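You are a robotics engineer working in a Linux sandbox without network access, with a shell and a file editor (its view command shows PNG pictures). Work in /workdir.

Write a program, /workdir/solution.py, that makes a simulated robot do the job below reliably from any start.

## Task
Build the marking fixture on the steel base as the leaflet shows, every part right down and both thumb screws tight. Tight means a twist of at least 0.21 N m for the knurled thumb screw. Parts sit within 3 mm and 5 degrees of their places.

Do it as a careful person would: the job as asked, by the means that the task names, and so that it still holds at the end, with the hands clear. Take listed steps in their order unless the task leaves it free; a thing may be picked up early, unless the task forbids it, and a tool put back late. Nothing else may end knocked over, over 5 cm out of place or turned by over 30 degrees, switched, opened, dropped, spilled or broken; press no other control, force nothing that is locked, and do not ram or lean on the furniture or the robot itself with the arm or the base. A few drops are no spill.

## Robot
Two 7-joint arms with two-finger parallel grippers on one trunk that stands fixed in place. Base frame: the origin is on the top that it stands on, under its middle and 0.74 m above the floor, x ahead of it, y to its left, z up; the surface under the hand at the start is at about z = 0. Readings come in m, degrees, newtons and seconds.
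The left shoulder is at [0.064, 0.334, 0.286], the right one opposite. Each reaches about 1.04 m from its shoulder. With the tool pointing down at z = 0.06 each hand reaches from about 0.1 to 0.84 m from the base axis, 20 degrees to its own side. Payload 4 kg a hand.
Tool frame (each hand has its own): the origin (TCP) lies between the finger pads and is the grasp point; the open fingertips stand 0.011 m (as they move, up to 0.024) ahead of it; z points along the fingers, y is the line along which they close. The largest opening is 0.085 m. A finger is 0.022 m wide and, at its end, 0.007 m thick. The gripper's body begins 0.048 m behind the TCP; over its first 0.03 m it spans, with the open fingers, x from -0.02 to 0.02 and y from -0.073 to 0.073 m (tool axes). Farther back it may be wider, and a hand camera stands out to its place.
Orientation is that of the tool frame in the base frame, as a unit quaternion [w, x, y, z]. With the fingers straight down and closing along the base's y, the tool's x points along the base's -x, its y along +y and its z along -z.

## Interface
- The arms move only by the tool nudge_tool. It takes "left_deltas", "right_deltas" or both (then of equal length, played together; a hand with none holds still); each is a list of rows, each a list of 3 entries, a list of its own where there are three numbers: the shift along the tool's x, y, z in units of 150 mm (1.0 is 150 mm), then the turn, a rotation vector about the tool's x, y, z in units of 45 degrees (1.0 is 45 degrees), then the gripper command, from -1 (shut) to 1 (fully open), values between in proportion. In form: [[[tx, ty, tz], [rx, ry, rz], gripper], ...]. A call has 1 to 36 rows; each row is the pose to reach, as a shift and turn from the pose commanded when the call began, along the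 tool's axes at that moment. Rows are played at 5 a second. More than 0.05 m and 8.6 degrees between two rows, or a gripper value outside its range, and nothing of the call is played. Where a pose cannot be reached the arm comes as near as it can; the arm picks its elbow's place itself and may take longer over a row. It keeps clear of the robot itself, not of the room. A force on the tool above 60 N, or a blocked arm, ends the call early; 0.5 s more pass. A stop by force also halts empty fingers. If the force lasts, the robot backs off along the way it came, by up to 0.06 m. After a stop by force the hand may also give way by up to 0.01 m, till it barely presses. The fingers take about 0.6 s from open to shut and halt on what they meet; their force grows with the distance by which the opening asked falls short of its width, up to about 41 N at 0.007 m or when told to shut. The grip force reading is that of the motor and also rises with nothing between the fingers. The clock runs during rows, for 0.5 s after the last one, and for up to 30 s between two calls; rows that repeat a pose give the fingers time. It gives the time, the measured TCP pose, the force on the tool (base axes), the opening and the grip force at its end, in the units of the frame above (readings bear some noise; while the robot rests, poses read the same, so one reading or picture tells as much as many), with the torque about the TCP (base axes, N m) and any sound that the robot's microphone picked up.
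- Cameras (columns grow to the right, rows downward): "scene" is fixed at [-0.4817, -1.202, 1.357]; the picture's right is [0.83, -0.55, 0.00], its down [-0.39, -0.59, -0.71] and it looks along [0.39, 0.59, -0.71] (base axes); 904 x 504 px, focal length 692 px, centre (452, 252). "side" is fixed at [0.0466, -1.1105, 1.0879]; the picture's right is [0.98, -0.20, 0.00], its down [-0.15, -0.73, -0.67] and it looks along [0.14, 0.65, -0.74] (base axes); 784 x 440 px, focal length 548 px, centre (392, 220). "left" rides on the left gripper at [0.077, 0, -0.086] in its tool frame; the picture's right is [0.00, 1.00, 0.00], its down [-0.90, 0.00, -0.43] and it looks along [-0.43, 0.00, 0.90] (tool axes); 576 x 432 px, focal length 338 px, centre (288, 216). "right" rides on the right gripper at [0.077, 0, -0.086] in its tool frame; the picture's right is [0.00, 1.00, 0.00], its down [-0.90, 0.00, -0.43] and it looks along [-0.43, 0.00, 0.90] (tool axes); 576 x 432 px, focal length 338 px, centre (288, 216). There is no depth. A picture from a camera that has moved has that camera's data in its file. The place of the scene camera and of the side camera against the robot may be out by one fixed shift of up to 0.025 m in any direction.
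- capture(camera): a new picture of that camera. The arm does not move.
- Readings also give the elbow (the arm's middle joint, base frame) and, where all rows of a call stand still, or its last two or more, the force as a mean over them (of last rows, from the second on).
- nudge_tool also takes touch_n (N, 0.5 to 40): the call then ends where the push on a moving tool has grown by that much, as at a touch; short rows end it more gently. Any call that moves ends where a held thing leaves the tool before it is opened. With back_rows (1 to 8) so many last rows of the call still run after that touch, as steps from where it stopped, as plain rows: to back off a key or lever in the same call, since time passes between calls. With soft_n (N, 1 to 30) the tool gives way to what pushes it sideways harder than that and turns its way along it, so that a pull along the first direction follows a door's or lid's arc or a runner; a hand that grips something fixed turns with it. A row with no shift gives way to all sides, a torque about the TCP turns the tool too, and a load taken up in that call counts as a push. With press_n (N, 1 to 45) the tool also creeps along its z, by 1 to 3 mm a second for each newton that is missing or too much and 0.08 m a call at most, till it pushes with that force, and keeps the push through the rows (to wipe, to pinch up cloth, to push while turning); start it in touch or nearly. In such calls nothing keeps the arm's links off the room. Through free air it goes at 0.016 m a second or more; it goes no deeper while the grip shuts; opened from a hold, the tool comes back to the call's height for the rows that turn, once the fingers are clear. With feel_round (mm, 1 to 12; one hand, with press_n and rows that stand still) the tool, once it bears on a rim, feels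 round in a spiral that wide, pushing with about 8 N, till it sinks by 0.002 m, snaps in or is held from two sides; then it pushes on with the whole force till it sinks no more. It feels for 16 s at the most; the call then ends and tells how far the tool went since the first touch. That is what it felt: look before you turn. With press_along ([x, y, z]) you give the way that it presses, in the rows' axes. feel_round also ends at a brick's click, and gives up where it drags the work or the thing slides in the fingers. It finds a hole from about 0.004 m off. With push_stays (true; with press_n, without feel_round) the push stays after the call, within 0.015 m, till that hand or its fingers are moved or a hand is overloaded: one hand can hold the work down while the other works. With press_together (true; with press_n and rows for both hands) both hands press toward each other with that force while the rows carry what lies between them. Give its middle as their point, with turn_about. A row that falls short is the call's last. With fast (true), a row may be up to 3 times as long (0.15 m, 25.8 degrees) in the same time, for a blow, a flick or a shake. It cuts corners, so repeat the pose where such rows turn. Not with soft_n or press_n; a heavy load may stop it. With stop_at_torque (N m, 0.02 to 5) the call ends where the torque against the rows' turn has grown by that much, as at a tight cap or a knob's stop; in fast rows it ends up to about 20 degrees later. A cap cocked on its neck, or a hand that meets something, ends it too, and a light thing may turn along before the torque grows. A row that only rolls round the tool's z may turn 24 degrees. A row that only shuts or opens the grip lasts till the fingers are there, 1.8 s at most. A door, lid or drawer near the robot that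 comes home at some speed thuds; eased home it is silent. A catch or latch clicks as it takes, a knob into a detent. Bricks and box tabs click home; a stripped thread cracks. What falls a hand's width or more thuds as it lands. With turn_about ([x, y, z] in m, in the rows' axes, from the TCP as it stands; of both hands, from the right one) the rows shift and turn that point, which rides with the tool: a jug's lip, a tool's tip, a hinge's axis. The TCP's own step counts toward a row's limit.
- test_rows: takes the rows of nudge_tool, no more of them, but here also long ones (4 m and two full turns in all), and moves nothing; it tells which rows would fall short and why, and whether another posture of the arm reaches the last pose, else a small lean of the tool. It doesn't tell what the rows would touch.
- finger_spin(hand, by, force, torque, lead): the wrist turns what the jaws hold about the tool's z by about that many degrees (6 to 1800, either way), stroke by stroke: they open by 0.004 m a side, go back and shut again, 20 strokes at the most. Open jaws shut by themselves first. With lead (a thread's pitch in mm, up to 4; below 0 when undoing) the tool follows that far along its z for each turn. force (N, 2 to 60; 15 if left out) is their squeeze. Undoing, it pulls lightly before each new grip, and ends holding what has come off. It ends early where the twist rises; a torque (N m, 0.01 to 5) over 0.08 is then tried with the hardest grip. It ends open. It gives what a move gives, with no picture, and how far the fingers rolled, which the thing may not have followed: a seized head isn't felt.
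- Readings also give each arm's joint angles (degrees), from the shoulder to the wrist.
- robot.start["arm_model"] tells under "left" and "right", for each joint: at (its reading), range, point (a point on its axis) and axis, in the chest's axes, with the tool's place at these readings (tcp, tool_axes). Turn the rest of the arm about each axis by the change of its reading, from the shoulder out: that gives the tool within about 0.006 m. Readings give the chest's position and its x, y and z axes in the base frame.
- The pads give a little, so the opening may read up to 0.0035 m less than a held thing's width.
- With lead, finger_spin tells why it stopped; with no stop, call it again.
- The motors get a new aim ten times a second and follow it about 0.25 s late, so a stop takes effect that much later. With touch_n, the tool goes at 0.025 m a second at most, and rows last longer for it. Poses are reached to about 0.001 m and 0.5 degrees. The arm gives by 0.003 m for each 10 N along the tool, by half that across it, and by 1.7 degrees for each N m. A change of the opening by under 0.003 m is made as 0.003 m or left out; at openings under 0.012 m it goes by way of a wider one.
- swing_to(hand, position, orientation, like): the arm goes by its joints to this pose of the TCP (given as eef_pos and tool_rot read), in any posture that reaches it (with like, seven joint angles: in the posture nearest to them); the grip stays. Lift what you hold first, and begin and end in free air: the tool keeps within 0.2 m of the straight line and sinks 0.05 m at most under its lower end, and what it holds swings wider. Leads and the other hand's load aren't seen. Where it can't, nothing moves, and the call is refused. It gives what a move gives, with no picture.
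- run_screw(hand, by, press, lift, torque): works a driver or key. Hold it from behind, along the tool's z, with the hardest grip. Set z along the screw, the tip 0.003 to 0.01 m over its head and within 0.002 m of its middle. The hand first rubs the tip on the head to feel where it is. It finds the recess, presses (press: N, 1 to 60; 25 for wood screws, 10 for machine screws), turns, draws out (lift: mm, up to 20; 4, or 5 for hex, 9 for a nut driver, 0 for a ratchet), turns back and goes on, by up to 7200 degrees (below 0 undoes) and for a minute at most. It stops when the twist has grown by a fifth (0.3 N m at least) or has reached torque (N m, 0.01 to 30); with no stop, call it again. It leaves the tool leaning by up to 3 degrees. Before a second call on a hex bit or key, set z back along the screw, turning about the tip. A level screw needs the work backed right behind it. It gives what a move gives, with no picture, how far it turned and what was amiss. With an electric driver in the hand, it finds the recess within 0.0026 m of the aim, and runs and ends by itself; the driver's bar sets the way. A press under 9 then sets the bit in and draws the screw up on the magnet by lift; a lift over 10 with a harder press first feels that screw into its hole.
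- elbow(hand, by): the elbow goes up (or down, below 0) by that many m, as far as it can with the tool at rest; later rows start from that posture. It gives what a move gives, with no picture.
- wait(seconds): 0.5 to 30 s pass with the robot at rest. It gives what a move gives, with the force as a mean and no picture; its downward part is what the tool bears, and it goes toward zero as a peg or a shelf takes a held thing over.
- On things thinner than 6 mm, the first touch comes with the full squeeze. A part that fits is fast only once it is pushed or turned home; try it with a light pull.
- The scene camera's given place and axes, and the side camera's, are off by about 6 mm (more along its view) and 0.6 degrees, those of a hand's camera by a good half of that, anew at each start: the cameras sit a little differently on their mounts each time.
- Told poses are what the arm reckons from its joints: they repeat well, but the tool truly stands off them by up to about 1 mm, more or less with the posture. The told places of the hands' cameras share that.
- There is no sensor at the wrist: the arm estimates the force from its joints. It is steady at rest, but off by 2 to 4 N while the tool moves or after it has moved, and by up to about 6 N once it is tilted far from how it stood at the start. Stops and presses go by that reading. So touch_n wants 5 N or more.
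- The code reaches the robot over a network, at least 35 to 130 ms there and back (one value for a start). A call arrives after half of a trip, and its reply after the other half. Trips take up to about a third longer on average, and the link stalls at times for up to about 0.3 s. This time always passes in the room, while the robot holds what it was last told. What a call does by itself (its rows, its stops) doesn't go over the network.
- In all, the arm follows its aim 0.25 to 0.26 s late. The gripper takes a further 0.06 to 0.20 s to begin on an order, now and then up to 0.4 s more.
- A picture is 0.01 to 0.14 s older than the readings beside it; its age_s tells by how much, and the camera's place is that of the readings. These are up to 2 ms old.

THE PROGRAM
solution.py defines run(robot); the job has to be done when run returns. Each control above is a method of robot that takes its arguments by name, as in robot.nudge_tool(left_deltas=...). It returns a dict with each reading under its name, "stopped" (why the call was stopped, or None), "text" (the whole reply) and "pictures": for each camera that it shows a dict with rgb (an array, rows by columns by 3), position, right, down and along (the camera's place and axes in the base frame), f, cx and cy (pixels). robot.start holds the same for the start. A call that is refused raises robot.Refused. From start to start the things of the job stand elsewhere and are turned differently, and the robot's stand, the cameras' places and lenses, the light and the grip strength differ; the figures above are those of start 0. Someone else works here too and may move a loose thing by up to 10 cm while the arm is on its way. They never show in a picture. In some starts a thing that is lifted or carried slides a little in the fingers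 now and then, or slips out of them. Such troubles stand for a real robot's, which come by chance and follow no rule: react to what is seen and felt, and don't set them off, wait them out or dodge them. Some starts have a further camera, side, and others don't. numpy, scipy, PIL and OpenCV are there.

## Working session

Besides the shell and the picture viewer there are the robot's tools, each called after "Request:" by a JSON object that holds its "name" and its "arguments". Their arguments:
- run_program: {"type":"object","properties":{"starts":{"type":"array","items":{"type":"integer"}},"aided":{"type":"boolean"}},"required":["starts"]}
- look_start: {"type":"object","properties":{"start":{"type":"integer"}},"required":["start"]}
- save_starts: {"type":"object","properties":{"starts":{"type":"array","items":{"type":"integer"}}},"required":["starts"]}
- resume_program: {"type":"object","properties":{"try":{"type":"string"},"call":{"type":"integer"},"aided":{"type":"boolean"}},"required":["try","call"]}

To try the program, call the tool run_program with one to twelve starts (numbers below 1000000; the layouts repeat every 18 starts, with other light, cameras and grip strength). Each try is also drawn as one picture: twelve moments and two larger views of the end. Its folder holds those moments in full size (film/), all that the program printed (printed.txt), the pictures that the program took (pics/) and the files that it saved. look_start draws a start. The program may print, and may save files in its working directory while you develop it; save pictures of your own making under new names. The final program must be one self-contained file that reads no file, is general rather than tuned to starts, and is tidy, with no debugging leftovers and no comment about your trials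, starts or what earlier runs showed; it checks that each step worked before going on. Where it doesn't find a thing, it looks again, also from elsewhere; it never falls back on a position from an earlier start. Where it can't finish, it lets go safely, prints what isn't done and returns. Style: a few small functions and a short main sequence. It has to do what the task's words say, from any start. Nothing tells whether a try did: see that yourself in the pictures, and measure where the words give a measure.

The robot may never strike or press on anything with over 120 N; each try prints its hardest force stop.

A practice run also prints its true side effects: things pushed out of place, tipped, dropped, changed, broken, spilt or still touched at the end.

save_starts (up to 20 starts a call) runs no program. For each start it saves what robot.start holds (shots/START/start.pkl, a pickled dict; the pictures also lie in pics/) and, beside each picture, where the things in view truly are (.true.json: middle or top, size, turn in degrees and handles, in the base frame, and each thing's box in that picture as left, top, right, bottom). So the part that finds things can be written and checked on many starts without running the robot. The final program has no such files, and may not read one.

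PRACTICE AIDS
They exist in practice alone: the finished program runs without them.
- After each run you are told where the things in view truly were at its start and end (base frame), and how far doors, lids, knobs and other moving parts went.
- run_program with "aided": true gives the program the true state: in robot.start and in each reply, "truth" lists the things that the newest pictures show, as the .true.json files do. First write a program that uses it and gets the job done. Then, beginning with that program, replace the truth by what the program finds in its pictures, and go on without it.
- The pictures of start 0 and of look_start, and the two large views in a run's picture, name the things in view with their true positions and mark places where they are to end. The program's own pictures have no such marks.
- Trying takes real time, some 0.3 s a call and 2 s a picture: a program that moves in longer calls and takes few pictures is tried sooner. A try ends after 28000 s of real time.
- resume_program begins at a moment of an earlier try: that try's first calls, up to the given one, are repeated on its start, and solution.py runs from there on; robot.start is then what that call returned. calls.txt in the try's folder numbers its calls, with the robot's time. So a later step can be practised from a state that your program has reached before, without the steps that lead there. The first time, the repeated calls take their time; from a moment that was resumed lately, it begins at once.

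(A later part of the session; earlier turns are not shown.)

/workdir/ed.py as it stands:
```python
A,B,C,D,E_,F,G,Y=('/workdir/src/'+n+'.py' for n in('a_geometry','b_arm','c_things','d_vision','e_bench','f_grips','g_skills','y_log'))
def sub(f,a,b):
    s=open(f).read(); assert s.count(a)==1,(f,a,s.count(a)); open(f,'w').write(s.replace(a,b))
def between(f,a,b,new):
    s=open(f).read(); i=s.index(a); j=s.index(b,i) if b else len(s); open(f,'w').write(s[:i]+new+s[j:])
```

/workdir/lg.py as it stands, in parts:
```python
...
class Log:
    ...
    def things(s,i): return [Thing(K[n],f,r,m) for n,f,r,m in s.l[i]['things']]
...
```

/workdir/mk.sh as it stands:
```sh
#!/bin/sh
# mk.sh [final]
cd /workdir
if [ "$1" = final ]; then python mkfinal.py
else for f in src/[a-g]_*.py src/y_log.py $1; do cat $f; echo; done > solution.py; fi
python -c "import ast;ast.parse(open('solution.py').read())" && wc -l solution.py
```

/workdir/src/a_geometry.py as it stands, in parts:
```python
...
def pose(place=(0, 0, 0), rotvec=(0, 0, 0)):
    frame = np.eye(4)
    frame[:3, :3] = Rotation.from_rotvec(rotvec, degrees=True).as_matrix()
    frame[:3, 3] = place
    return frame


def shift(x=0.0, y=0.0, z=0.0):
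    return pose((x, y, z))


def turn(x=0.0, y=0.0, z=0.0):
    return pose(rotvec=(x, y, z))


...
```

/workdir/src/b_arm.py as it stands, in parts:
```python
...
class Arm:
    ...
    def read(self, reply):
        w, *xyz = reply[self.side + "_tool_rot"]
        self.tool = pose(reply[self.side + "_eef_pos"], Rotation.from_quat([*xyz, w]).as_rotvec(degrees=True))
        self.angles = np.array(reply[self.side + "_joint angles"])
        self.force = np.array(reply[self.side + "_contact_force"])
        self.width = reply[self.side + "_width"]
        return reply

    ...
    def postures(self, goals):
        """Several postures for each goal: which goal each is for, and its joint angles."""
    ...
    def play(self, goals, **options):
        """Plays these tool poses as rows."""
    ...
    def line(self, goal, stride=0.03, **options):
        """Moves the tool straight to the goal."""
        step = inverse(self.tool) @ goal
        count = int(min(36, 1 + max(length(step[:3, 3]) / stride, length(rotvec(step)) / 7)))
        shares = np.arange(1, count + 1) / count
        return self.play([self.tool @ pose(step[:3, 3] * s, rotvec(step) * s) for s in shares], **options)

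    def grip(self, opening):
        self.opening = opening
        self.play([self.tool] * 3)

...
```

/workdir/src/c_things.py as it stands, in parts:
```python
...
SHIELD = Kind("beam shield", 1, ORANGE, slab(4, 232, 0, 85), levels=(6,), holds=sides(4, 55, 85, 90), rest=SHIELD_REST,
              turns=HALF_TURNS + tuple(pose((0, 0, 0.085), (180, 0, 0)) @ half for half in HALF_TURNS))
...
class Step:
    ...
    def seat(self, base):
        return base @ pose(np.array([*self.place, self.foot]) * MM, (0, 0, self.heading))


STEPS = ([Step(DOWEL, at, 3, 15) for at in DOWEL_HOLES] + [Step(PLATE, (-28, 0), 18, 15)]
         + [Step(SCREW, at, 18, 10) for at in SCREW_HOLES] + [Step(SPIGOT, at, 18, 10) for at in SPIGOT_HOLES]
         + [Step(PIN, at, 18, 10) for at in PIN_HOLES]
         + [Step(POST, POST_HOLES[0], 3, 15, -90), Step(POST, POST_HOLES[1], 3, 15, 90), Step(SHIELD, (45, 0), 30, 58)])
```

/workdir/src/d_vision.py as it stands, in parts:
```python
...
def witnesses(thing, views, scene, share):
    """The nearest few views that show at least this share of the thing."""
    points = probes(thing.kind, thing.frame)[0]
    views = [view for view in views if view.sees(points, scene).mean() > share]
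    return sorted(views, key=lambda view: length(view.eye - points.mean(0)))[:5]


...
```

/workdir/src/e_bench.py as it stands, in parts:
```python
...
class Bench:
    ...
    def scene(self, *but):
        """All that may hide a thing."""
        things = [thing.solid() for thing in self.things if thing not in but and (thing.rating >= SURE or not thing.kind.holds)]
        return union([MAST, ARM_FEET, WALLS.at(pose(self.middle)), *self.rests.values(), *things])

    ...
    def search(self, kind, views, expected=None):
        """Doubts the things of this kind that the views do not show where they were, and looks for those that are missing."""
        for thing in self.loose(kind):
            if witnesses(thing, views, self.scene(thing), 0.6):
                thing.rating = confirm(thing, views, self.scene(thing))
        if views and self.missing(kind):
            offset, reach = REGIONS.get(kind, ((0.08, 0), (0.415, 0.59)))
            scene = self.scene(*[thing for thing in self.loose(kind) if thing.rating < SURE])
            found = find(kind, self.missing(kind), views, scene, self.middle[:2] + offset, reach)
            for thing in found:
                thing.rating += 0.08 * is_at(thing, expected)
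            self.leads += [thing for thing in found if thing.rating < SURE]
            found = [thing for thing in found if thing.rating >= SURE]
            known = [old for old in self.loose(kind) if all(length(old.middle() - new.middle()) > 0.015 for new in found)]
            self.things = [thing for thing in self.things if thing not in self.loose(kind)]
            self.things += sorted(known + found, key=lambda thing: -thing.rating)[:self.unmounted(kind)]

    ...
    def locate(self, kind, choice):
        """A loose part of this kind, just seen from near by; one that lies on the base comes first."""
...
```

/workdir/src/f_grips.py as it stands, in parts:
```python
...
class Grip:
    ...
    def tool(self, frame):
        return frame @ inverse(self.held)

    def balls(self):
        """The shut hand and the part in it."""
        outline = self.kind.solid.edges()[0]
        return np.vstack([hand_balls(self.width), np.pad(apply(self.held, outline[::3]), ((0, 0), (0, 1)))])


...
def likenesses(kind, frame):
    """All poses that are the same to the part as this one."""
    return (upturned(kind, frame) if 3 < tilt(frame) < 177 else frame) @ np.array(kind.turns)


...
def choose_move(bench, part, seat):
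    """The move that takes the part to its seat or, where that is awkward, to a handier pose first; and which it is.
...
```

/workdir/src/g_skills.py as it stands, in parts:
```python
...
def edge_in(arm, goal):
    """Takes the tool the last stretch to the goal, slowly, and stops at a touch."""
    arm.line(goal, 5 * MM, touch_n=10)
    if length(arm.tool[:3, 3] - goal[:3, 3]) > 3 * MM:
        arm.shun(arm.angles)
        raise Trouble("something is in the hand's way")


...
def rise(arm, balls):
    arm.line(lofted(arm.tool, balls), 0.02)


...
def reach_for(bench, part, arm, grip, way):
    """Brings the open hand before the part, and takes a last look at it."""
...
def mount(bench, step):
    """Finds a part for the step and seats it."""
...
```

View /workdir/runs/031_start61/film.png

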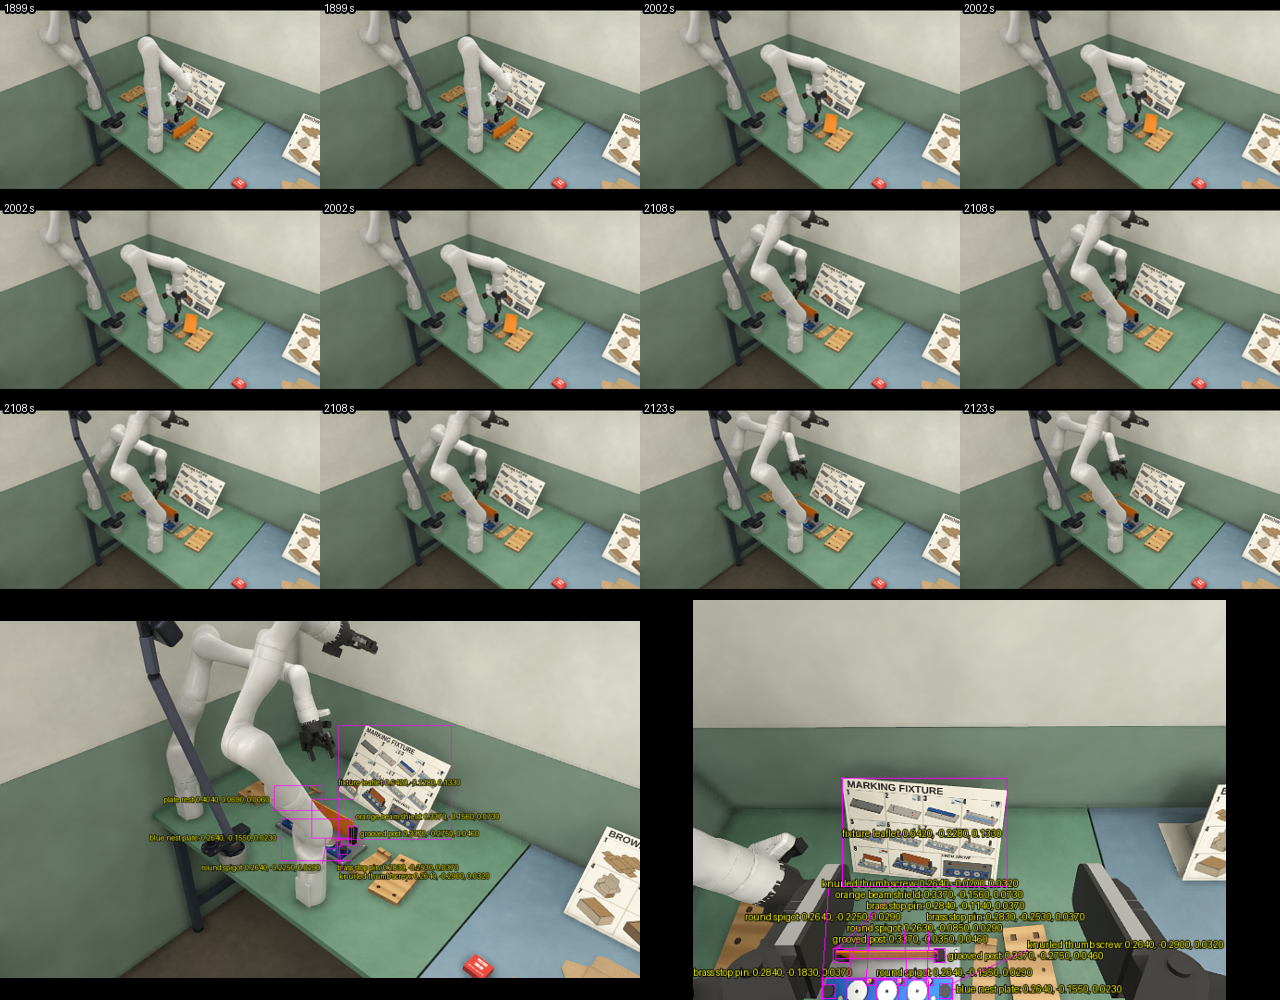

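Request:
{"name": "resume_program", "arguments": {"try": "029_start61", "call": 638, "aided": true}}

```text
start 61: the program ran to its end; ended at 2128 s after 53 calls; force stops 0; side effects: none; picture: runs/032_start61/film.png
truly, at the start (base frame, m): blue nest plate middle [0.405, 0.07, 0.017], turned -2.0 degrees; dowel pin middle [0.454, -0.402, 0.015], turned -147.0 degrees; grooved post middle [0.385, -0.464, 0.046], turned -85.0 degrees; dowel pin middle [0.396, -0.61, 0.015], turned -48.0 degrees; grooved post middle [0.39, -0.524, 0.046], turned 95.0 degrees; round spigot middle [0.092, 0.216, 0.011], turned 136.0 degrees; brass stop pin middle [0.106, 0.01, 0.019], turned 178.0 degrees; round spigot middle [0.462, -0.102, 0.011], turned -134.0 degrees; brass stop pin middle [0.431, 0.136, 0.019], turned -65.0 degrees; round spigot middle [0.322, 0.35, 0.011], turned -20.0 degrees; brass stop pin middle [0.403, -0.047, 0.019], turned -115.0 degrees; orange beam shield middle [0.303, -0.384, 0.049], turned -96.0 degrees; knurled thumb screw middle [0.473, -0.538, 0.014], turned 50.0 degrees; knurled thumb screw middle [0.568, -0.521, 0.014], turned 20.0 degrees; fixture leaflet middle [0.642, -0.228, 0.133], turned -96.0 degrees; screw block middle [0.307, -0.501, 0.008], turned -85.0 degrees
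truly, at the end (base frame, m): blue nest plate middle [0.264, -0.155, 0.023], turned -90.0 degrees; dowel pin middle [0.25, -0.263, 0.018], turned -126.0 degrees; grooved post middle [0.337, -0.275, 0.046], turned 90.0 degrees; dowel pin middle [0.25, -0.047, 0.018], turned 56.0 degrees; grooved post middle [0.337, -0.035, 0.046], turned -90.0 degrees; round spigot middle [0.264, -0.155, 0.029], turned -45.0 degrees; brass stop pin middle [0.284, -0.184, 0.037], turned -79.0 degrees; round spigot middle [0.263, -0.085, 0.029], turned 53.0 degrees; brass stop pin middle [0.283, -0.253, 0.037], turned 100.0 degrees; round spigot middle [0.264, -0.225, 0.029], turned 99.0 degrees; brass stop pin middle [0.284, -0.114, 0.037], turned 95.0 degrees; orange beam shield middle [0.336, -0.154, 0.073], turned 180.0 degrees; knurled thumb screw middle [0.264, -0.02, 0.032], turned 128.0 degrees; knurled thumb screw middle [0.264, -0.29, 0.032], turned 139.0 degrees; plate rest middle [0.404, 0.069, 0.006], turned -92.0 degrees; fixture leaflet middle [0.642, -0.228, 0.133], turned -96.0 degrees
END [t2128 v9 cpu11] [] ['drag']
```

```bash
cd /workdir && cat runs/032_start61/trace.txt | cut -c1-200; cat > x8.py <<'E'
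def go(b):
    import os
    global _LIMIT; _LIMIT=b.robot.start['time_s']+700
    rng=np.random.default_rng(int.from_bytes(os.urandom(4),'little'))
    step=STEPS[-1]; seat=step.seat(b.things[0].frame)
    part=b.locate(SHIELD,0); move,_=choose_move(b,part,seat); arm,grip=move.arm,move.grip
    reach_for(b,part,arm,grip,move.pick); edge_in(arm,grip.tool(part.frame)); arm.grip(0); b.things.remove(part)
    rise(arm,grip.balls())
    goal=pose((0.47+rng.uniform(-.02,.02),-0.3+rng.uniform(-.1,.1),0.125),(0,0,rng.uniform(-15,15)))
    b.go(arm,arm.postures(grip.tool(likenesses(SHIELD,goal)[:2]))[1],grip)
    arm.line(shift(z=-0.08)@arm.tool)
    arm.opening=0.02; arm.play([arm.tool@turn(x=rng.uniform(-3,3))@shift(y=rng.uniform(-0.02,0.02))]); b.robot.wait(seconds=2); rise(arm,grip.balls())
    where=(arm.tool@grip.held)[:3,3]; part.frame=pose(where*(1,1,0)); part.rating=0; b.things.append(part)
    mount(b,step)
E
python mkr.py 026_start61 126 x8.py
```

```text
STEP beam shield (45, 0) [t1981 v0 cpu0]
 lead shield [ 304 -384   49] t0 h84 r0.00
 update [t2006 v3 cpu2] 3 new ['shield [ 335 -218   41] t98 h43 r0.73']
 update [t2024 v6 cpu4] 3 new ['shield [ 335 -218   40] t98 h44 r0.85']
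 part shield [ 335 -218   40] t98 h44 r0.85 err [ 0.9 -0.1  0.4] true t98 y43.0
  PASS right 1.24 [-60.  42.   2.]
  hover 0.8 [ 0.   0.5 -0.3]
  press {'feel_round': 4} [-0.1  1.6  7.7] [1.  1.6 9.4] 
  seated 2 0.88 0 [-1.8  0.1 -1. ]
 done err [ 1.8 -0.8 -0.2] true t0 y180.0
END [t2128 v9 cpu11]
1651 solution.py
```

Request:
{"name": "resume_program", "arguments": {"try": "026_start61", "call": 606, "aided": true}}

```text
start 61: the program ran to its end; ended at 2059 s after 65 calls; force stops 0; side effects: none; picture: runs/033_start61/film.png
truly, at the start (base frame, m): blue nest plate middle [0.405, 0.07, 0.017], turned -2.0 degrees; dowel pin middle [0.454, -0.402, 0.015], turned -147.0 degrees; grooved post middle [0.385, -0.464, 0.046], turned -85.0 degrees; dowel pin middle [0.396, -0.61, 0.015], turned -48.0 degrees; grooved post middle [0.39, -0.524, 0.046], turned 95.0 degrees; round spigot middle [0.092, 0.216, 0.011], turned 136.0 degrees; brass stop pin middle [0.106, 0.01, 0.019], turned 178.0 degrees; round spigot middle [0.462, -0.102, 0.011], turned -134.0 degrees; brass stop pin middle [0.431, 0.136, 0.019], turned -65.0 degrees; round spigot middle [0.322, 0.35, 0.011], turned -20.0 degrees; brass stop pin middle [0.403, -0.047, 0.019], turned -115.0 degrees; orange beam shield middle [0.303, -0.384, 0.049], turned -96.0 degrees; knurled thumb screw middle [0.473, -0.538, 0.014], turned 50.0 degrees; knurled thumb screw middle [0.568, -0.521, 0.014], turned 20.0 degrees; fixture leaflet middle [0.642, -0.228, 0.133], turned -96.0 degrees; screw block middle [0.307, -0.501, 0.008], turned -85.0 degrees
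truly, at the end (base frame, m): blue nest plate middle [0.264, -0.155, 0.023], turned -90.0 degrees; dowel pin middle [0.25, -0.263, 0.018], turned -126.0 degrees; grooved post middle [0.337, -0.275, 0.046], turned 90.0 degrees; dowel pin middle [0.25, -0.047, 0.018], turned 56.0 degrees; grooved post middle [0.337, -0.035, 0.046], turned -90.0 degrees; round spigot middle [0.264, -0.155, 0.029], turned -45.0 degrees; brass stop pin middle [0.284, -0.183, 0.037], turned -69.0 degrees; round spigot middle [0.263, -0.085, 0.029], turned 53.0 degrees; brass stop pin middle [0.283, -0.253, 0.037], turned 100.0 degrees; round spigot middle [0.264, -0.225, 0.029], turned 99.0 degrees; brass stop pin middle [0.284, -0.114, 0.037], turned 95.0 degrees; orange beam shield middle [0.337, -0.156, 0.073], turned 0.0 degrees; knurled thumb screw middle [0.264, -0.02, 0.032], turned 128.0 degrees; knurled thumb screw middle [0.264, -0.29, 0.032], turned 139.0 degrees; shield rest middle [0.303, -0.384, 0.01], turned -96.0 degrees; screw block middle [0.307, -0.501, 0.008], turned -85.0 degrees
END [t2058 v13 cpu5] [] []
```

Request:
{"name": "resume_program", "arguments": {"try": "026_start61", "call": 606, "aided": true}}

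```text
start 61: the program ran to its end; ended at 2074 s after 65 calls; force stops 0; side effects: none; picture: runs/034_start61/film.png
truly, at the start (base frame, m): blue nest plate middle [0.405, 0.07, 0.017], turned -2.0 degrees; dowel pin middle [0.454, -0.402, 0.015], turned -147.0 degrees; grooved post middle [0.385, -0.464, 0.046], turned -85.0 degrees; dowel pin middle [0.396, -0.61, 0.015], turned -48.0 degrees; grooved post middle [0.39, -0.524, 0.046], turned 95.0 degrees; round spigot middle [0.092, 0.216, 0.011], turned 136.0 degrees; brass stop pin middle [0.106, 0.01, 0.019], turned 178.0 degrees; round spigot middle [0.462, -0.102, 0.011], turned -134.0 degrees; brass stop pin middle [0.431, 0.136, 0.019], turned -65.0 degrees; round spigot middle [0.322, 0.35, 0.011], turned -20.0 degrees; brass stop pin middle [0.403, -0.047, 0.019], turned -115.0 degrees; orange beam shield middle [0.303, -0.384, 0.049], turned -96.0 degrees; knurled thumb screw middle [0.473, -0.538, 0.014], turned 50.0 degrees; knurled thumb screw middle [0.568, -0.521, 0.014], turned 20.0 degrees; fixture leaflet middle [0.642, -0.228, 0.133], turned -96.0 degrees; screw block middle [0.307, -0.501, 0.008], turned -85.0 degrees
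truly, at the end (base frame, m): blue nest plate middle [0.264, -0.155, 0.023], turned -90.0 degrees; dowel pin middle [0.25, -0.263, 0.018], turned -126.0 degrees; grooved post middle [0.337, -0.275, 0.046], turned 90.0 degrees; dowel pin middle [0.25, -0.047, 0.018], turned 56.0 degrees; grooved post middle [0.337, -0.035, 0.046], turned -90.0 degrees; round spigot middle [0.264, -0.155, 0.029], turned -45.0 degrees; brass stop pin middle [0.284, -0.183, 0.037], turned -69.0 degrees; round spigot middle [0.263, -0.085, 0.029], turned 53.0 degrees; brass stop pin middle [0.283, -0.253, 0.037], turned 100.0 degrees; round spigot middle [0.264, -0.225, 0.029], turned 99.0 degrees; brass stop pin middle [0.284, -0.114, 0.037], turned 95.0 degrees; orange beam shield middle [0.337, -0.156, 0.073], turned 0.0 degrees; knurled thumb screw middle [0.264, -0.02, 0.032], turned 128.0 degrees; knurled thumb screw middle [0.264, -0.29, 0.032], turned 139.0 degrees; shield rest middle [0.303, -0.384, 0.01], turned -96.0 degrees; screw block middle [0.307, -0.501, 0.008], turned -85.0 degrees
END [t2074 v13 cpu6] [] []
```

```bash
cd /workdir && cat runs/033_start61/trace.txt runs/034_start61/trace.txt | cut -c1-200
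```

```text
 update [t1926 v3 cpu1] 3 new ['shield [ 304 -384   49] t0 h84 r0.91']
 part shield [ 304 -384   49] t0 h84 r0.91 err [0.8 0.2 0.1] true t0 y-96.0
 move [t1926 v3 cpu2] direct C0.44 right g0.27 c0.14/0.03 lean5/5
  hover 0.78 [-0.1 -0.7  0. ]
STEP beam shield (45, 0) [t1966 v4 cpu2]
 lead shield [ 448 -342   42] t0 h0 r0.00
 update [t1983 v7 cpu3] 3 new ['shield [ 448 -333   43] t0 h11 r0.88']
 update [t2000 v10 cpu4] 3 new ['shield [ 448 -333   43] t0 h11 r0.85']
 part shield [ 448 -333   43] t0 h11 r0.85 err [ 0.6  0.4 -0.1] true t0 y11.0
 move [t2000 v10 cpu4] direct C0.31 right g0.28 c0.02/0.01 lean0/0
  hover 0.81 [0.5 0.1 0. ]
  press {'feel_round': 4} [-1.  -0.3 -0.1] [ 4.4 -1.5  8.6] 
  seated 2 0.88 0 [ 0.4 -0.6  0.3]
 done err [ 0.8  1.2 -0.2] true t0 y0.0
END [t2058 v13 cpu5]
 update [t1926 v3 cpu1] 3 new ['shield [ 304 -384   49] t0 h84 r0.92']
 part shield [ 304 -384   49] t0 h84 r0.92 err [0.8 0.3 0.2] true t0 y-96.0
 move [t1926 v3 cpu2] direct C0.44 right g0.27 c0.14/0.03 lean5/5
  hover 0.67 [-0.  -0.4  0. ]
STEP beam shield (45, 0) [t1966 v4 cpu2]
 lead shield [ 435 -316   42] t0 h0 r0.00
 update [t1982 v7 cpu4] 3 new ['shield [ 446 -316   43] t0 h3 r0.84']
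 update [t2009 v10 cpu5] 3 new ['shield [ 446 -315   43] t0 h3 r0.88']
 part shield [ 446 -315   43] t0 h3 r0.88 err [0.9 0.6 0.3] true t0 y3.0
 move [t2009 v10 cpu5] direct C0.31 right g0.28 c0.02/0.01 lean0/0
  hover 0.8 [0.5 0.  0. ]
  press {'feel_round': 4} [-1.5  0.1  0.3] [11.9 -4.   7. ] 
  seated 2 0.86 0 [ 0.4 -0.7  0.8]
 done err [ 0.8  1.2 -0.2] true t0 y0.0
END [t2074 v13 cpu6]
```

```bash
cd /workdir && sed -i 's/(0,0,rng.uniform(-15,15)))/(0,0,rng.uniform(-15,15)))@turn(y=-25)/; s/0.47+rng/0.53+rng/; s/z=-0.08/z=-0.1/' x8.py && python mkr.py 026_start61 126 x8.py
```

```text
1651 solution.py
```

Request:
{"name": "resume_program", "arguments": {"try": "026_start61", "call": 606, "aided": true}}

```text
start 61: the program ran to its end; ended at 2055 s after 67 calls; force stops 0; side effects: none; picture: runs/035_start61/film.png
truly, at the start (base frame, m): blue nest plate middle [0.405, 0.07, 0.017], turned -2.0 degrees; dowel pin middle [0.454, -0.402, 0.015], turned -147.0 degrees; grooved post middle [0.385, -0.464, 0.046], turned -85.0 degrees; dowel pin middle [0.396, -0.61, 0.015], turned -48.0 degrees; grooved post middle [0.39, -0.524, 0.046], turned 95.0 degrees; round spigot middle [0.092, 0.216, 0.011], turned 136.0 degrees; brass stop pin middle [0.106, 0.01, 0.019], turned 178.0 degrees; round spigot middle [0.462, -0.102, 0.011], turned -134.0 degrees; brass stop pin middle [0.431, 0.136, 0.019], turned -65.0 degrees; round spigot middle [0.322, 0.35, 0.011], turned -20.0 degrees; brass stop pin middle [0.403, -0.047, 0.019], turned -115.0 degrees; orange beam shield middle [0.303, -0.384, 0.049], turned -96.0 degrees; knurled thumb screw middle [0.473, -0.538, 0.014], turned 50.0 degrees; knurled thumb screw middle [0.568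, -0.521, 0.014], turned 20.0 degrees; fixture leaflet middle [0.642, -0.228, 0.133], turned -96.0 degrees; screw block middle [0.307, -0.501, 0.008], turned -85.0 degrees
truly, at the end (base frame, m): blue nest plate middle [0.264, -0.155, 0.023], turned -90.0 degrees; dowel pin middle [0.25, -0.263, 0.018], turned -126.0 degrees; grooved post middle [0.337, -0.275, 0.046], turned 90.0 degrees; dowel pin middle [0.25, -0.047, 0.018], turned 56.0 degrees; grooved post middle [0.337, -0.035, 0.046], turned -90.0 degrees; round spigot middle [0.264, -0.155, 0.029], turned -45.0 degrees; brass stop pin middle [0.284, -0.183, 0.037], turned -69.0 degrees; round spigot middle [0.263, -0.085, 0.029], turned 53.0 degrees; brass stop pin middle [0.283, -0.253, 0.037], turned 100.0 degrees; round spigot middle [0.264, -0.225, 0.029], turned 99.0 degrees; brass stop pin middle [0.284, -0.114, 0.037], turned 95.0 degrees; orange beam shield middle [0.337, -0.156, 0.073], turned 0.0 degrees; knurled thumb screw middle [0.264, -0.02, 0.032], turned 128.0 degrees; knurled thumb screw middle [0.264, -0.29, 0.032], turned 139.0 degrees; shield rest middle [0.303, -0.384, 0.01], turned -96.0 degrees; screw block middle [0.307, -0.501, 0.008], turned -85.0 degrees
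END [t2055 v13 cpu4] [] []
```

Request:
{"name": "resume_program", "arguments": {"try": "026_start61", "call": 606, "aided": true}}

```text
start 61: the program ran to its end; ended at 2070 s after 67 calls; force stops 0; side effects: none; picture: runs/036_start61/film.png
truly, at the start (base frame, m): blue nest plate middle [0.405, 0.07, 0.017], turned -2.0 degrees; dowel pin middle [0.454, -0.402, 0.015], turned -147.0 degrees; grooved post middle [0.385, -0.464, 0.046], turned -85.0 degrees; dowel pin middle [0.396, -0.61, 0.015], turned -48.0 degrees; grooved post middle [0.39, -0.524, 0.046], turned 95.0 degrees; round spigot middle [0.092, 0.216, 0.011], turned 136.0 degrees; brass stop pin middle [0.106, 0.01, 0.019], turned 178.0 degrees; round spigot middle [0.462, -0.102, 0.011], turned -134.0 degrees; brass stop pin middle [0.431, 0.136, 0.019], turned -65.0 degrees; round spigot middle [0.322, 0.35, 0.011], turned -20.0 degrees; brass stop pin middle [0.403, -0.047, 0.019], turned -115.0 degrees; orange beam shield middle [0.303, -0.384, 0.049], turned -96.0 degrees; knurled thumb screw middle [0.473, -0.538, 0.014], turned 50.0 degrees; knurled thumb screw middle [0.568, -0.521, 0.014], turned 20.0 degrees; fixture leaflet middle [0.642, -0.228, 0.133], turned -96.0 degrees; screw block middle [0.307, -0.501, 0.008], turned -85.0 degrees
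truly, at the end (base frame, m): blue nest plate middle [0.264, -0.155, 0.023], turned -90.0 degrees; dowel pin middle [0.25, -0.263, 0.018], turned -126.0 degrees; grooved post middle [0.337, -0.275, 0.046], turned 90.0 degrees; dowel pin middle [0.25, -0.047, 0.018], turned 56.0 degrees; grooved post middle [0.337, -0.035, 0.046], turned -90.0 degrees; round spigot middle [0.264, -0.155, 0.029], turned -45.0 degrees; brass stop pin middle [0.284, -0.183, 0.037], turned -69.0 degrees; round spigot middle [0.263, -0.085, 0.029], turned 53.0 degrees; brass stop pin middle [0.283, -0.253, 0.037], turned 100.0 degrees; round spigot middle [0.264, -0.225, 0.029], turned 99.0 degrees; brass stop pin middle [0.284, -0.114, 0.037], turned 95.0 degrees; orange beam shield middle [0.337, -0.156, 0.073], turned 180.0 degrees; knurled thumb screw middle [0.264, -0.02, 0.032], turned 128.0 degrees; knurled thumb screw middle [0.264, -0.29, 0.032], turned 139.0 degrees; shield rest middle [0.303, -0.385, 0.01], turned -96.0 degrees; screw block middle [0.307, -0.501, 0.008], turned -85.0 degrees
END [t2069 v13 cpu5] [] []
```

```bash
cd /workdir && cat runs/035_start61/trace.txt runs/036_start61/trace.txt | cut -c1-200
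```

```text
 update [t1926 v3 cpu1] 3 new ['shield [ 304 -384   49] t0 h84 r0.91']
 part shield [ 304 -384   49] t0 h84 r0.91 err [0.8 0.2 0. ] true t0 y-96.0
 move [t1926 v3 cpu1] direct C0.45 right g0.27 c0.14/0.03 lean5/5
  hover 0.78 [-0.  -0.4  0. ]
STEP beam shield (45, 0) [t1967 v4 cpu2]
 lead shield [ 549 -361   42] t0 h0 r0.00
 update [t1986 v7 cpu3] 3 new ['leaflet [662 -73 135] t0 h-4 r0.66', 'shield [ 534 -364   43] t0 h1 r0.84'] doubt ['leaflet [ 644 -228  138] t0 h-6 r0.34']
 update [t2009 v10 cpu4] 3 new ['shield [ 533 -364   44] t0 h1 r0.88']
 part shield [ 533 -364   44] t0 h1 r0.88 err [ 0.4 -0.   0.6] true t0 y1.0
 move [t2009 v10 cpu4] direct C0.30 right g0.28 c0.02/0.01 lean0/0
  hover 0.81 [0.7 0.  0. ]
  press {'feel_round': 4} [ 0.3 -0.9  4.8] [ 1.5  0.6 -0.5] ank and bears again, or is held from two sides
  seated 2 0.87 0 [ 0.2 -1.2  0.7]
 done err [ 0.8  1.2 -0.2] true t0 y0.0
END [t2055 v13 cpu4]
 update [t1926 v3 cpu1] 3 new ['shield [ 304 -384   49] t0 h84 r0.91']
 part shield [ 304 -384   49] t0 h84 r0.91 err [0.9 0.2 0. ] true t0 y-96.0
 move [t1926 v3 cpu2] direct C0.44 right g0.27 c0.14/0.03 lean5/5
  hover 0.67 [-0.  -0.3  0. ]
   STOP rise stopped in row 5 (right hand): the held thing left the tool; the commanded pose is now the measured one
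STEP beam shield (45, 0) [t1967 v4 cpu2]
 lead shield [ 537 -313   42] t0 h0 r0.00
 update [t1986 v7 cpu3] 3 new ['shield [ 303 -382   50] t0 h81 r0.61']
 update [t2006 v10 cpu4] 3 new ['shield [ 303 -385   48] t0 h84 r0.96']
 part shield [ 303 -385   48] t0 h84 r0.96 err [ 0.7  0.4 -0.5] true t0 y-96.0
 move [t2006 v10 cpu4] direct C0.51 right g0.27 c0.18/0.06 lean5/5
  hover 0.72 [-0.  -0.2  0. ]
  press {'feel_round': 4} [ 0.  -1.2  0.2] [ 0.2  1.8 -0.3] ank and bears again, or is held from two sides
  seated 2 0.87 0 [ 0.2 -0.5  0.8]
 done err [ 0.8  1.2 -0.2] true t0 y180.0
END [t2069 v13 cpu5]
```

```bash
cd /workdir && grep -h -o "update \[t[0-9]* v[0-9]*[^]]*\] [0-9]* new .*\(leaflet\|block\)[^']*'" runs/02[46]_*/trace.txt | grep -v "\] 12 new" | cut -c1-260 | head -30; grep -h -o "leaflet \[[^']*" runs/02[46]_*/trace.txt | awk '{print $NF}' | sort | uniq -c | tr '\n' ' '
```

```text
update [t219 v25 cpu52] 3 new ['leaflet [691 142 135] t0 h3 r0.72'
      1 r0.47       1 r0.53       1 r0.65       1 r0.68       1 r0.71       1 r0.72       2 r0.74       1 r0.75       2 r0.78       1 r0.80       2 r0.81       2 r0.82       3 r0.83       2 r0.84       1 r0.85       3 r0.86       1 r0.87       1 r0.89 
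```

```bash
cd /workdir && python - <<'E'
from ed import *
sub(E_,'''            if witnesses(thing, views, self.scene(thing), 0.6):
''','''            if (kind.holds or thing.rating < 0.65) and witnesses(thing, views, self.scene(thing), 0.6):
''')
s=open('x8.py').read()
s=s.replace("turn(y=-25)","turn(y=-50)").replace("rise(arm,grip.balls())\n    where","arm.line(arm.tool@shift(z=-0.05)); rise(arm,grip.balls())\n    where").replace("arm.opening=0.02; arm.play([arm.tool@turn(x=rng.uniform(-3,3))@shift(y=rng.uniform(-0.02,0.02))])","arm.grip(0.05)").replace('z=-0.1)','z=-0.115)')
open('x8.py','w').write(s)
E
python mkr.py 026_start61 126 x8.py
```

```text
1651 solution.py
```

Request:
{"name": "resume_program", "arguments": {"try": "026_start61", "call": 606, "aided": true}}

```text
start 61: the program ran to its end; ended at 2063 s after 66 calls; force stops 0; side effects: none; picture: runs/037_start61/film.png
truly, at the start (base frame, m): blue nest plate middle [0.405, 0.07, 0.017], turned -2.0 degrees; dowel pin middle [0.454, -0.402, 0.015], turned -147.0 degrees; grooved post middle [0.385, -0.464, 0.046], turned -85.0 degrees; dowel pin middle [0.396, -0.61, 0.015], turned -48.0 degrees; grooved post middle [0.39, -0.524, 0.046], turned 95.0 degrees; round spigot middle [0.092, 0.216, 0.011], turned 136.0 degrees; brass stop pin middle [0.106, 0.01, 0.019], turned 178.0 degrees; round spigot middle [0.462, -0.102, 0.011], turned -134.0 degrees; brass stop pin middle [0.431, 0.136, 0.019], turned -65.0 degrees; round spigot middle [0.322, 0.35, 0.011], turned -20.0 degrees; brass stop pin middle [0.403, -0.047, 0.019], turned -115.0 degrees; orange beam shield middle [0.303, -0.384, 0.049], turned -96.0 degrees; knurled thumb screw middle [0.473,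 -0.538, 0.014], turned 50.0 degrees; knurled thumb screw middle [0.568, -0.521, 0.014], turned 20.0 degrees; fixture leaflet middle [0.642, -0.228, 0.133], turned -96.0 degrees; screw block middle [0.307, -0.501, 0.008], turned -85.0 degrees
truly, at the end (base frame, m): blue nest plate middle [0.264, -0.155, 0.023], turned -90.0 degrees; dowel pin middle [0.25, -0.263, 0.018], turned -126.0 degrees; grooved post middle [0.337, -0.275, 0.046], turned 90.0 degrees; dowel pin middle [0.25, -0.047, 0.018], turned 56.0 degrees; grooved post middle [0.337, -0.035, 0.046], turned -90.0 degrees; round spigot middle [0.264, -0.155, 0.029], turned -45.0 degrees; brass stop pin middle [0.284, -0.183, 0.037], turned -69.0 degrees; round spigot middle [0.263, -0.085, 0.029], turned 53.0 degrees; brass stop pin middle [0.283, -0.253, 0.037], turned 100.0 degrees; round spigot middle [0.264, -0.225, 0.029], turned 99.0 degrees; brass stop pin middle [0.284, -0.114, 0.037], turned 95.0 degrees; orange beam shield middle [0.337, -0.156, 0.073], turned -180.0 degrees; knurled thumb screw middle [0.264, -0.02, 0.032], turned 128.0 degrees; knurled thumb screw middle [0.264, -0.29, 0.032], turned 139.0 degrees; shield rest middle [0.302, -0.386, 0.01], turned -96.0 degrees; screw block middle [0.307, -0.501, 0.008], turned -85.0 degrees
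END [t2063 v13 cpu5] [] []
```

```bash
cd /workdir && cat runs/037_start61/trace.txt | cut -c1-200
```

```text
 update [t1926 v3 cpu1] 3 new ['shield [ 304 -384   49] t0 h84 r0.91']
 part shield [ 304 -384   49] t0 h84 r0.91 err [0.8 0.2 0.4] true t0 y-96.0
 move [t1926 v3 cpu2] direct C0.44 right g0.27 c0.14/0.03 lean5/5
  hover 0.67 [-0. -0.  0.]
STEP beam shield (45, 0) [t1964 v4 cpu2]
 lead shield [ 308 -385   42] t0 h0 r0.00
 update [t1979 v7 cpu3] 3 new ['shield [ 303 -385   49] t0 h84 r0.96']
 update [t1996 v10 cpu3] 3 new ['shield [ 303 -385   49] t0 h84 r0.95']
 part shield [ 303 -385   49] t0 h84 r0.95 err [ 1.   0.4 -0.1] true t0 y-96.0
 move [t1996 v10 cpu4] direct C0.48 right g0.27 c0.18/0.04 lean5/5
  hover 0.78 [-0.1 -0.7  0. ]
  press {'feel_round': 4} [-0.7 -0.5  0.6] [1.7 1.4 7.8] 
  seated 2 0.86 0 [ 0.  -0.2  0.5]
 done err [ 0.8  1.2 -0.2] true t0 y-180.0
END [t2063 v13 cpu5]
```

```bash
cd /workdir && ls && wc -l src/*.py && cat mk.sh
```

```text
body.py
col1.py
crops.py
data
dev_list.py
dv.py
ed.py
kin0.py
lg.py
lib0.py
meas1.py
mk.sh
mkfinal.py
mkr.py
mkx.py
old
pics
runs
sheet.py
shots
show_survey.py
showlog.py
solution.py
src
start0
t_base.py
t_case.py
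t_close.py
t_dbg.py
t_find.py
t_held.py
t_leaf.py
t_mask.py
t_mem.py
t_mv.py
t_odd.py
t_one.py
t_ortho.py
t_over.py
t_plan.py
t_post.py
t_rand.py
t_stat.py
t_stat2.py
t_tint.py
t_x.py
tf.sh
tp.sh
tr.sh
util0.py
v
x1.py
x2.py
x3.py
x4.py
x5.py
x6.py
x7.py
x8.py
x9.py
  168 src/a_geometry.py
  227 src/b_arm.py
  120 src/c_things.py
  335 src/d_vision.py
  198 src/e_bench.py
  240 src/f_grips.py
  270 src/g_skills.py
   52 src/x_dev.py
   33 src/x_survey.py
   85 src/y_log.py
    1 src/z_drop.py
 1729 total
#!/bin/sh
# mk.sh [final]
cd /workdir
if [ "$1" = final ]; then python mkfinal.py
else for f in src/[a-g]_*.py src/y_log.py $1; do cat $f; echo; done > solution.py; fi
python -c "import ast;ast.parse(open('solution.py').read())" && wc -l solution.py
```

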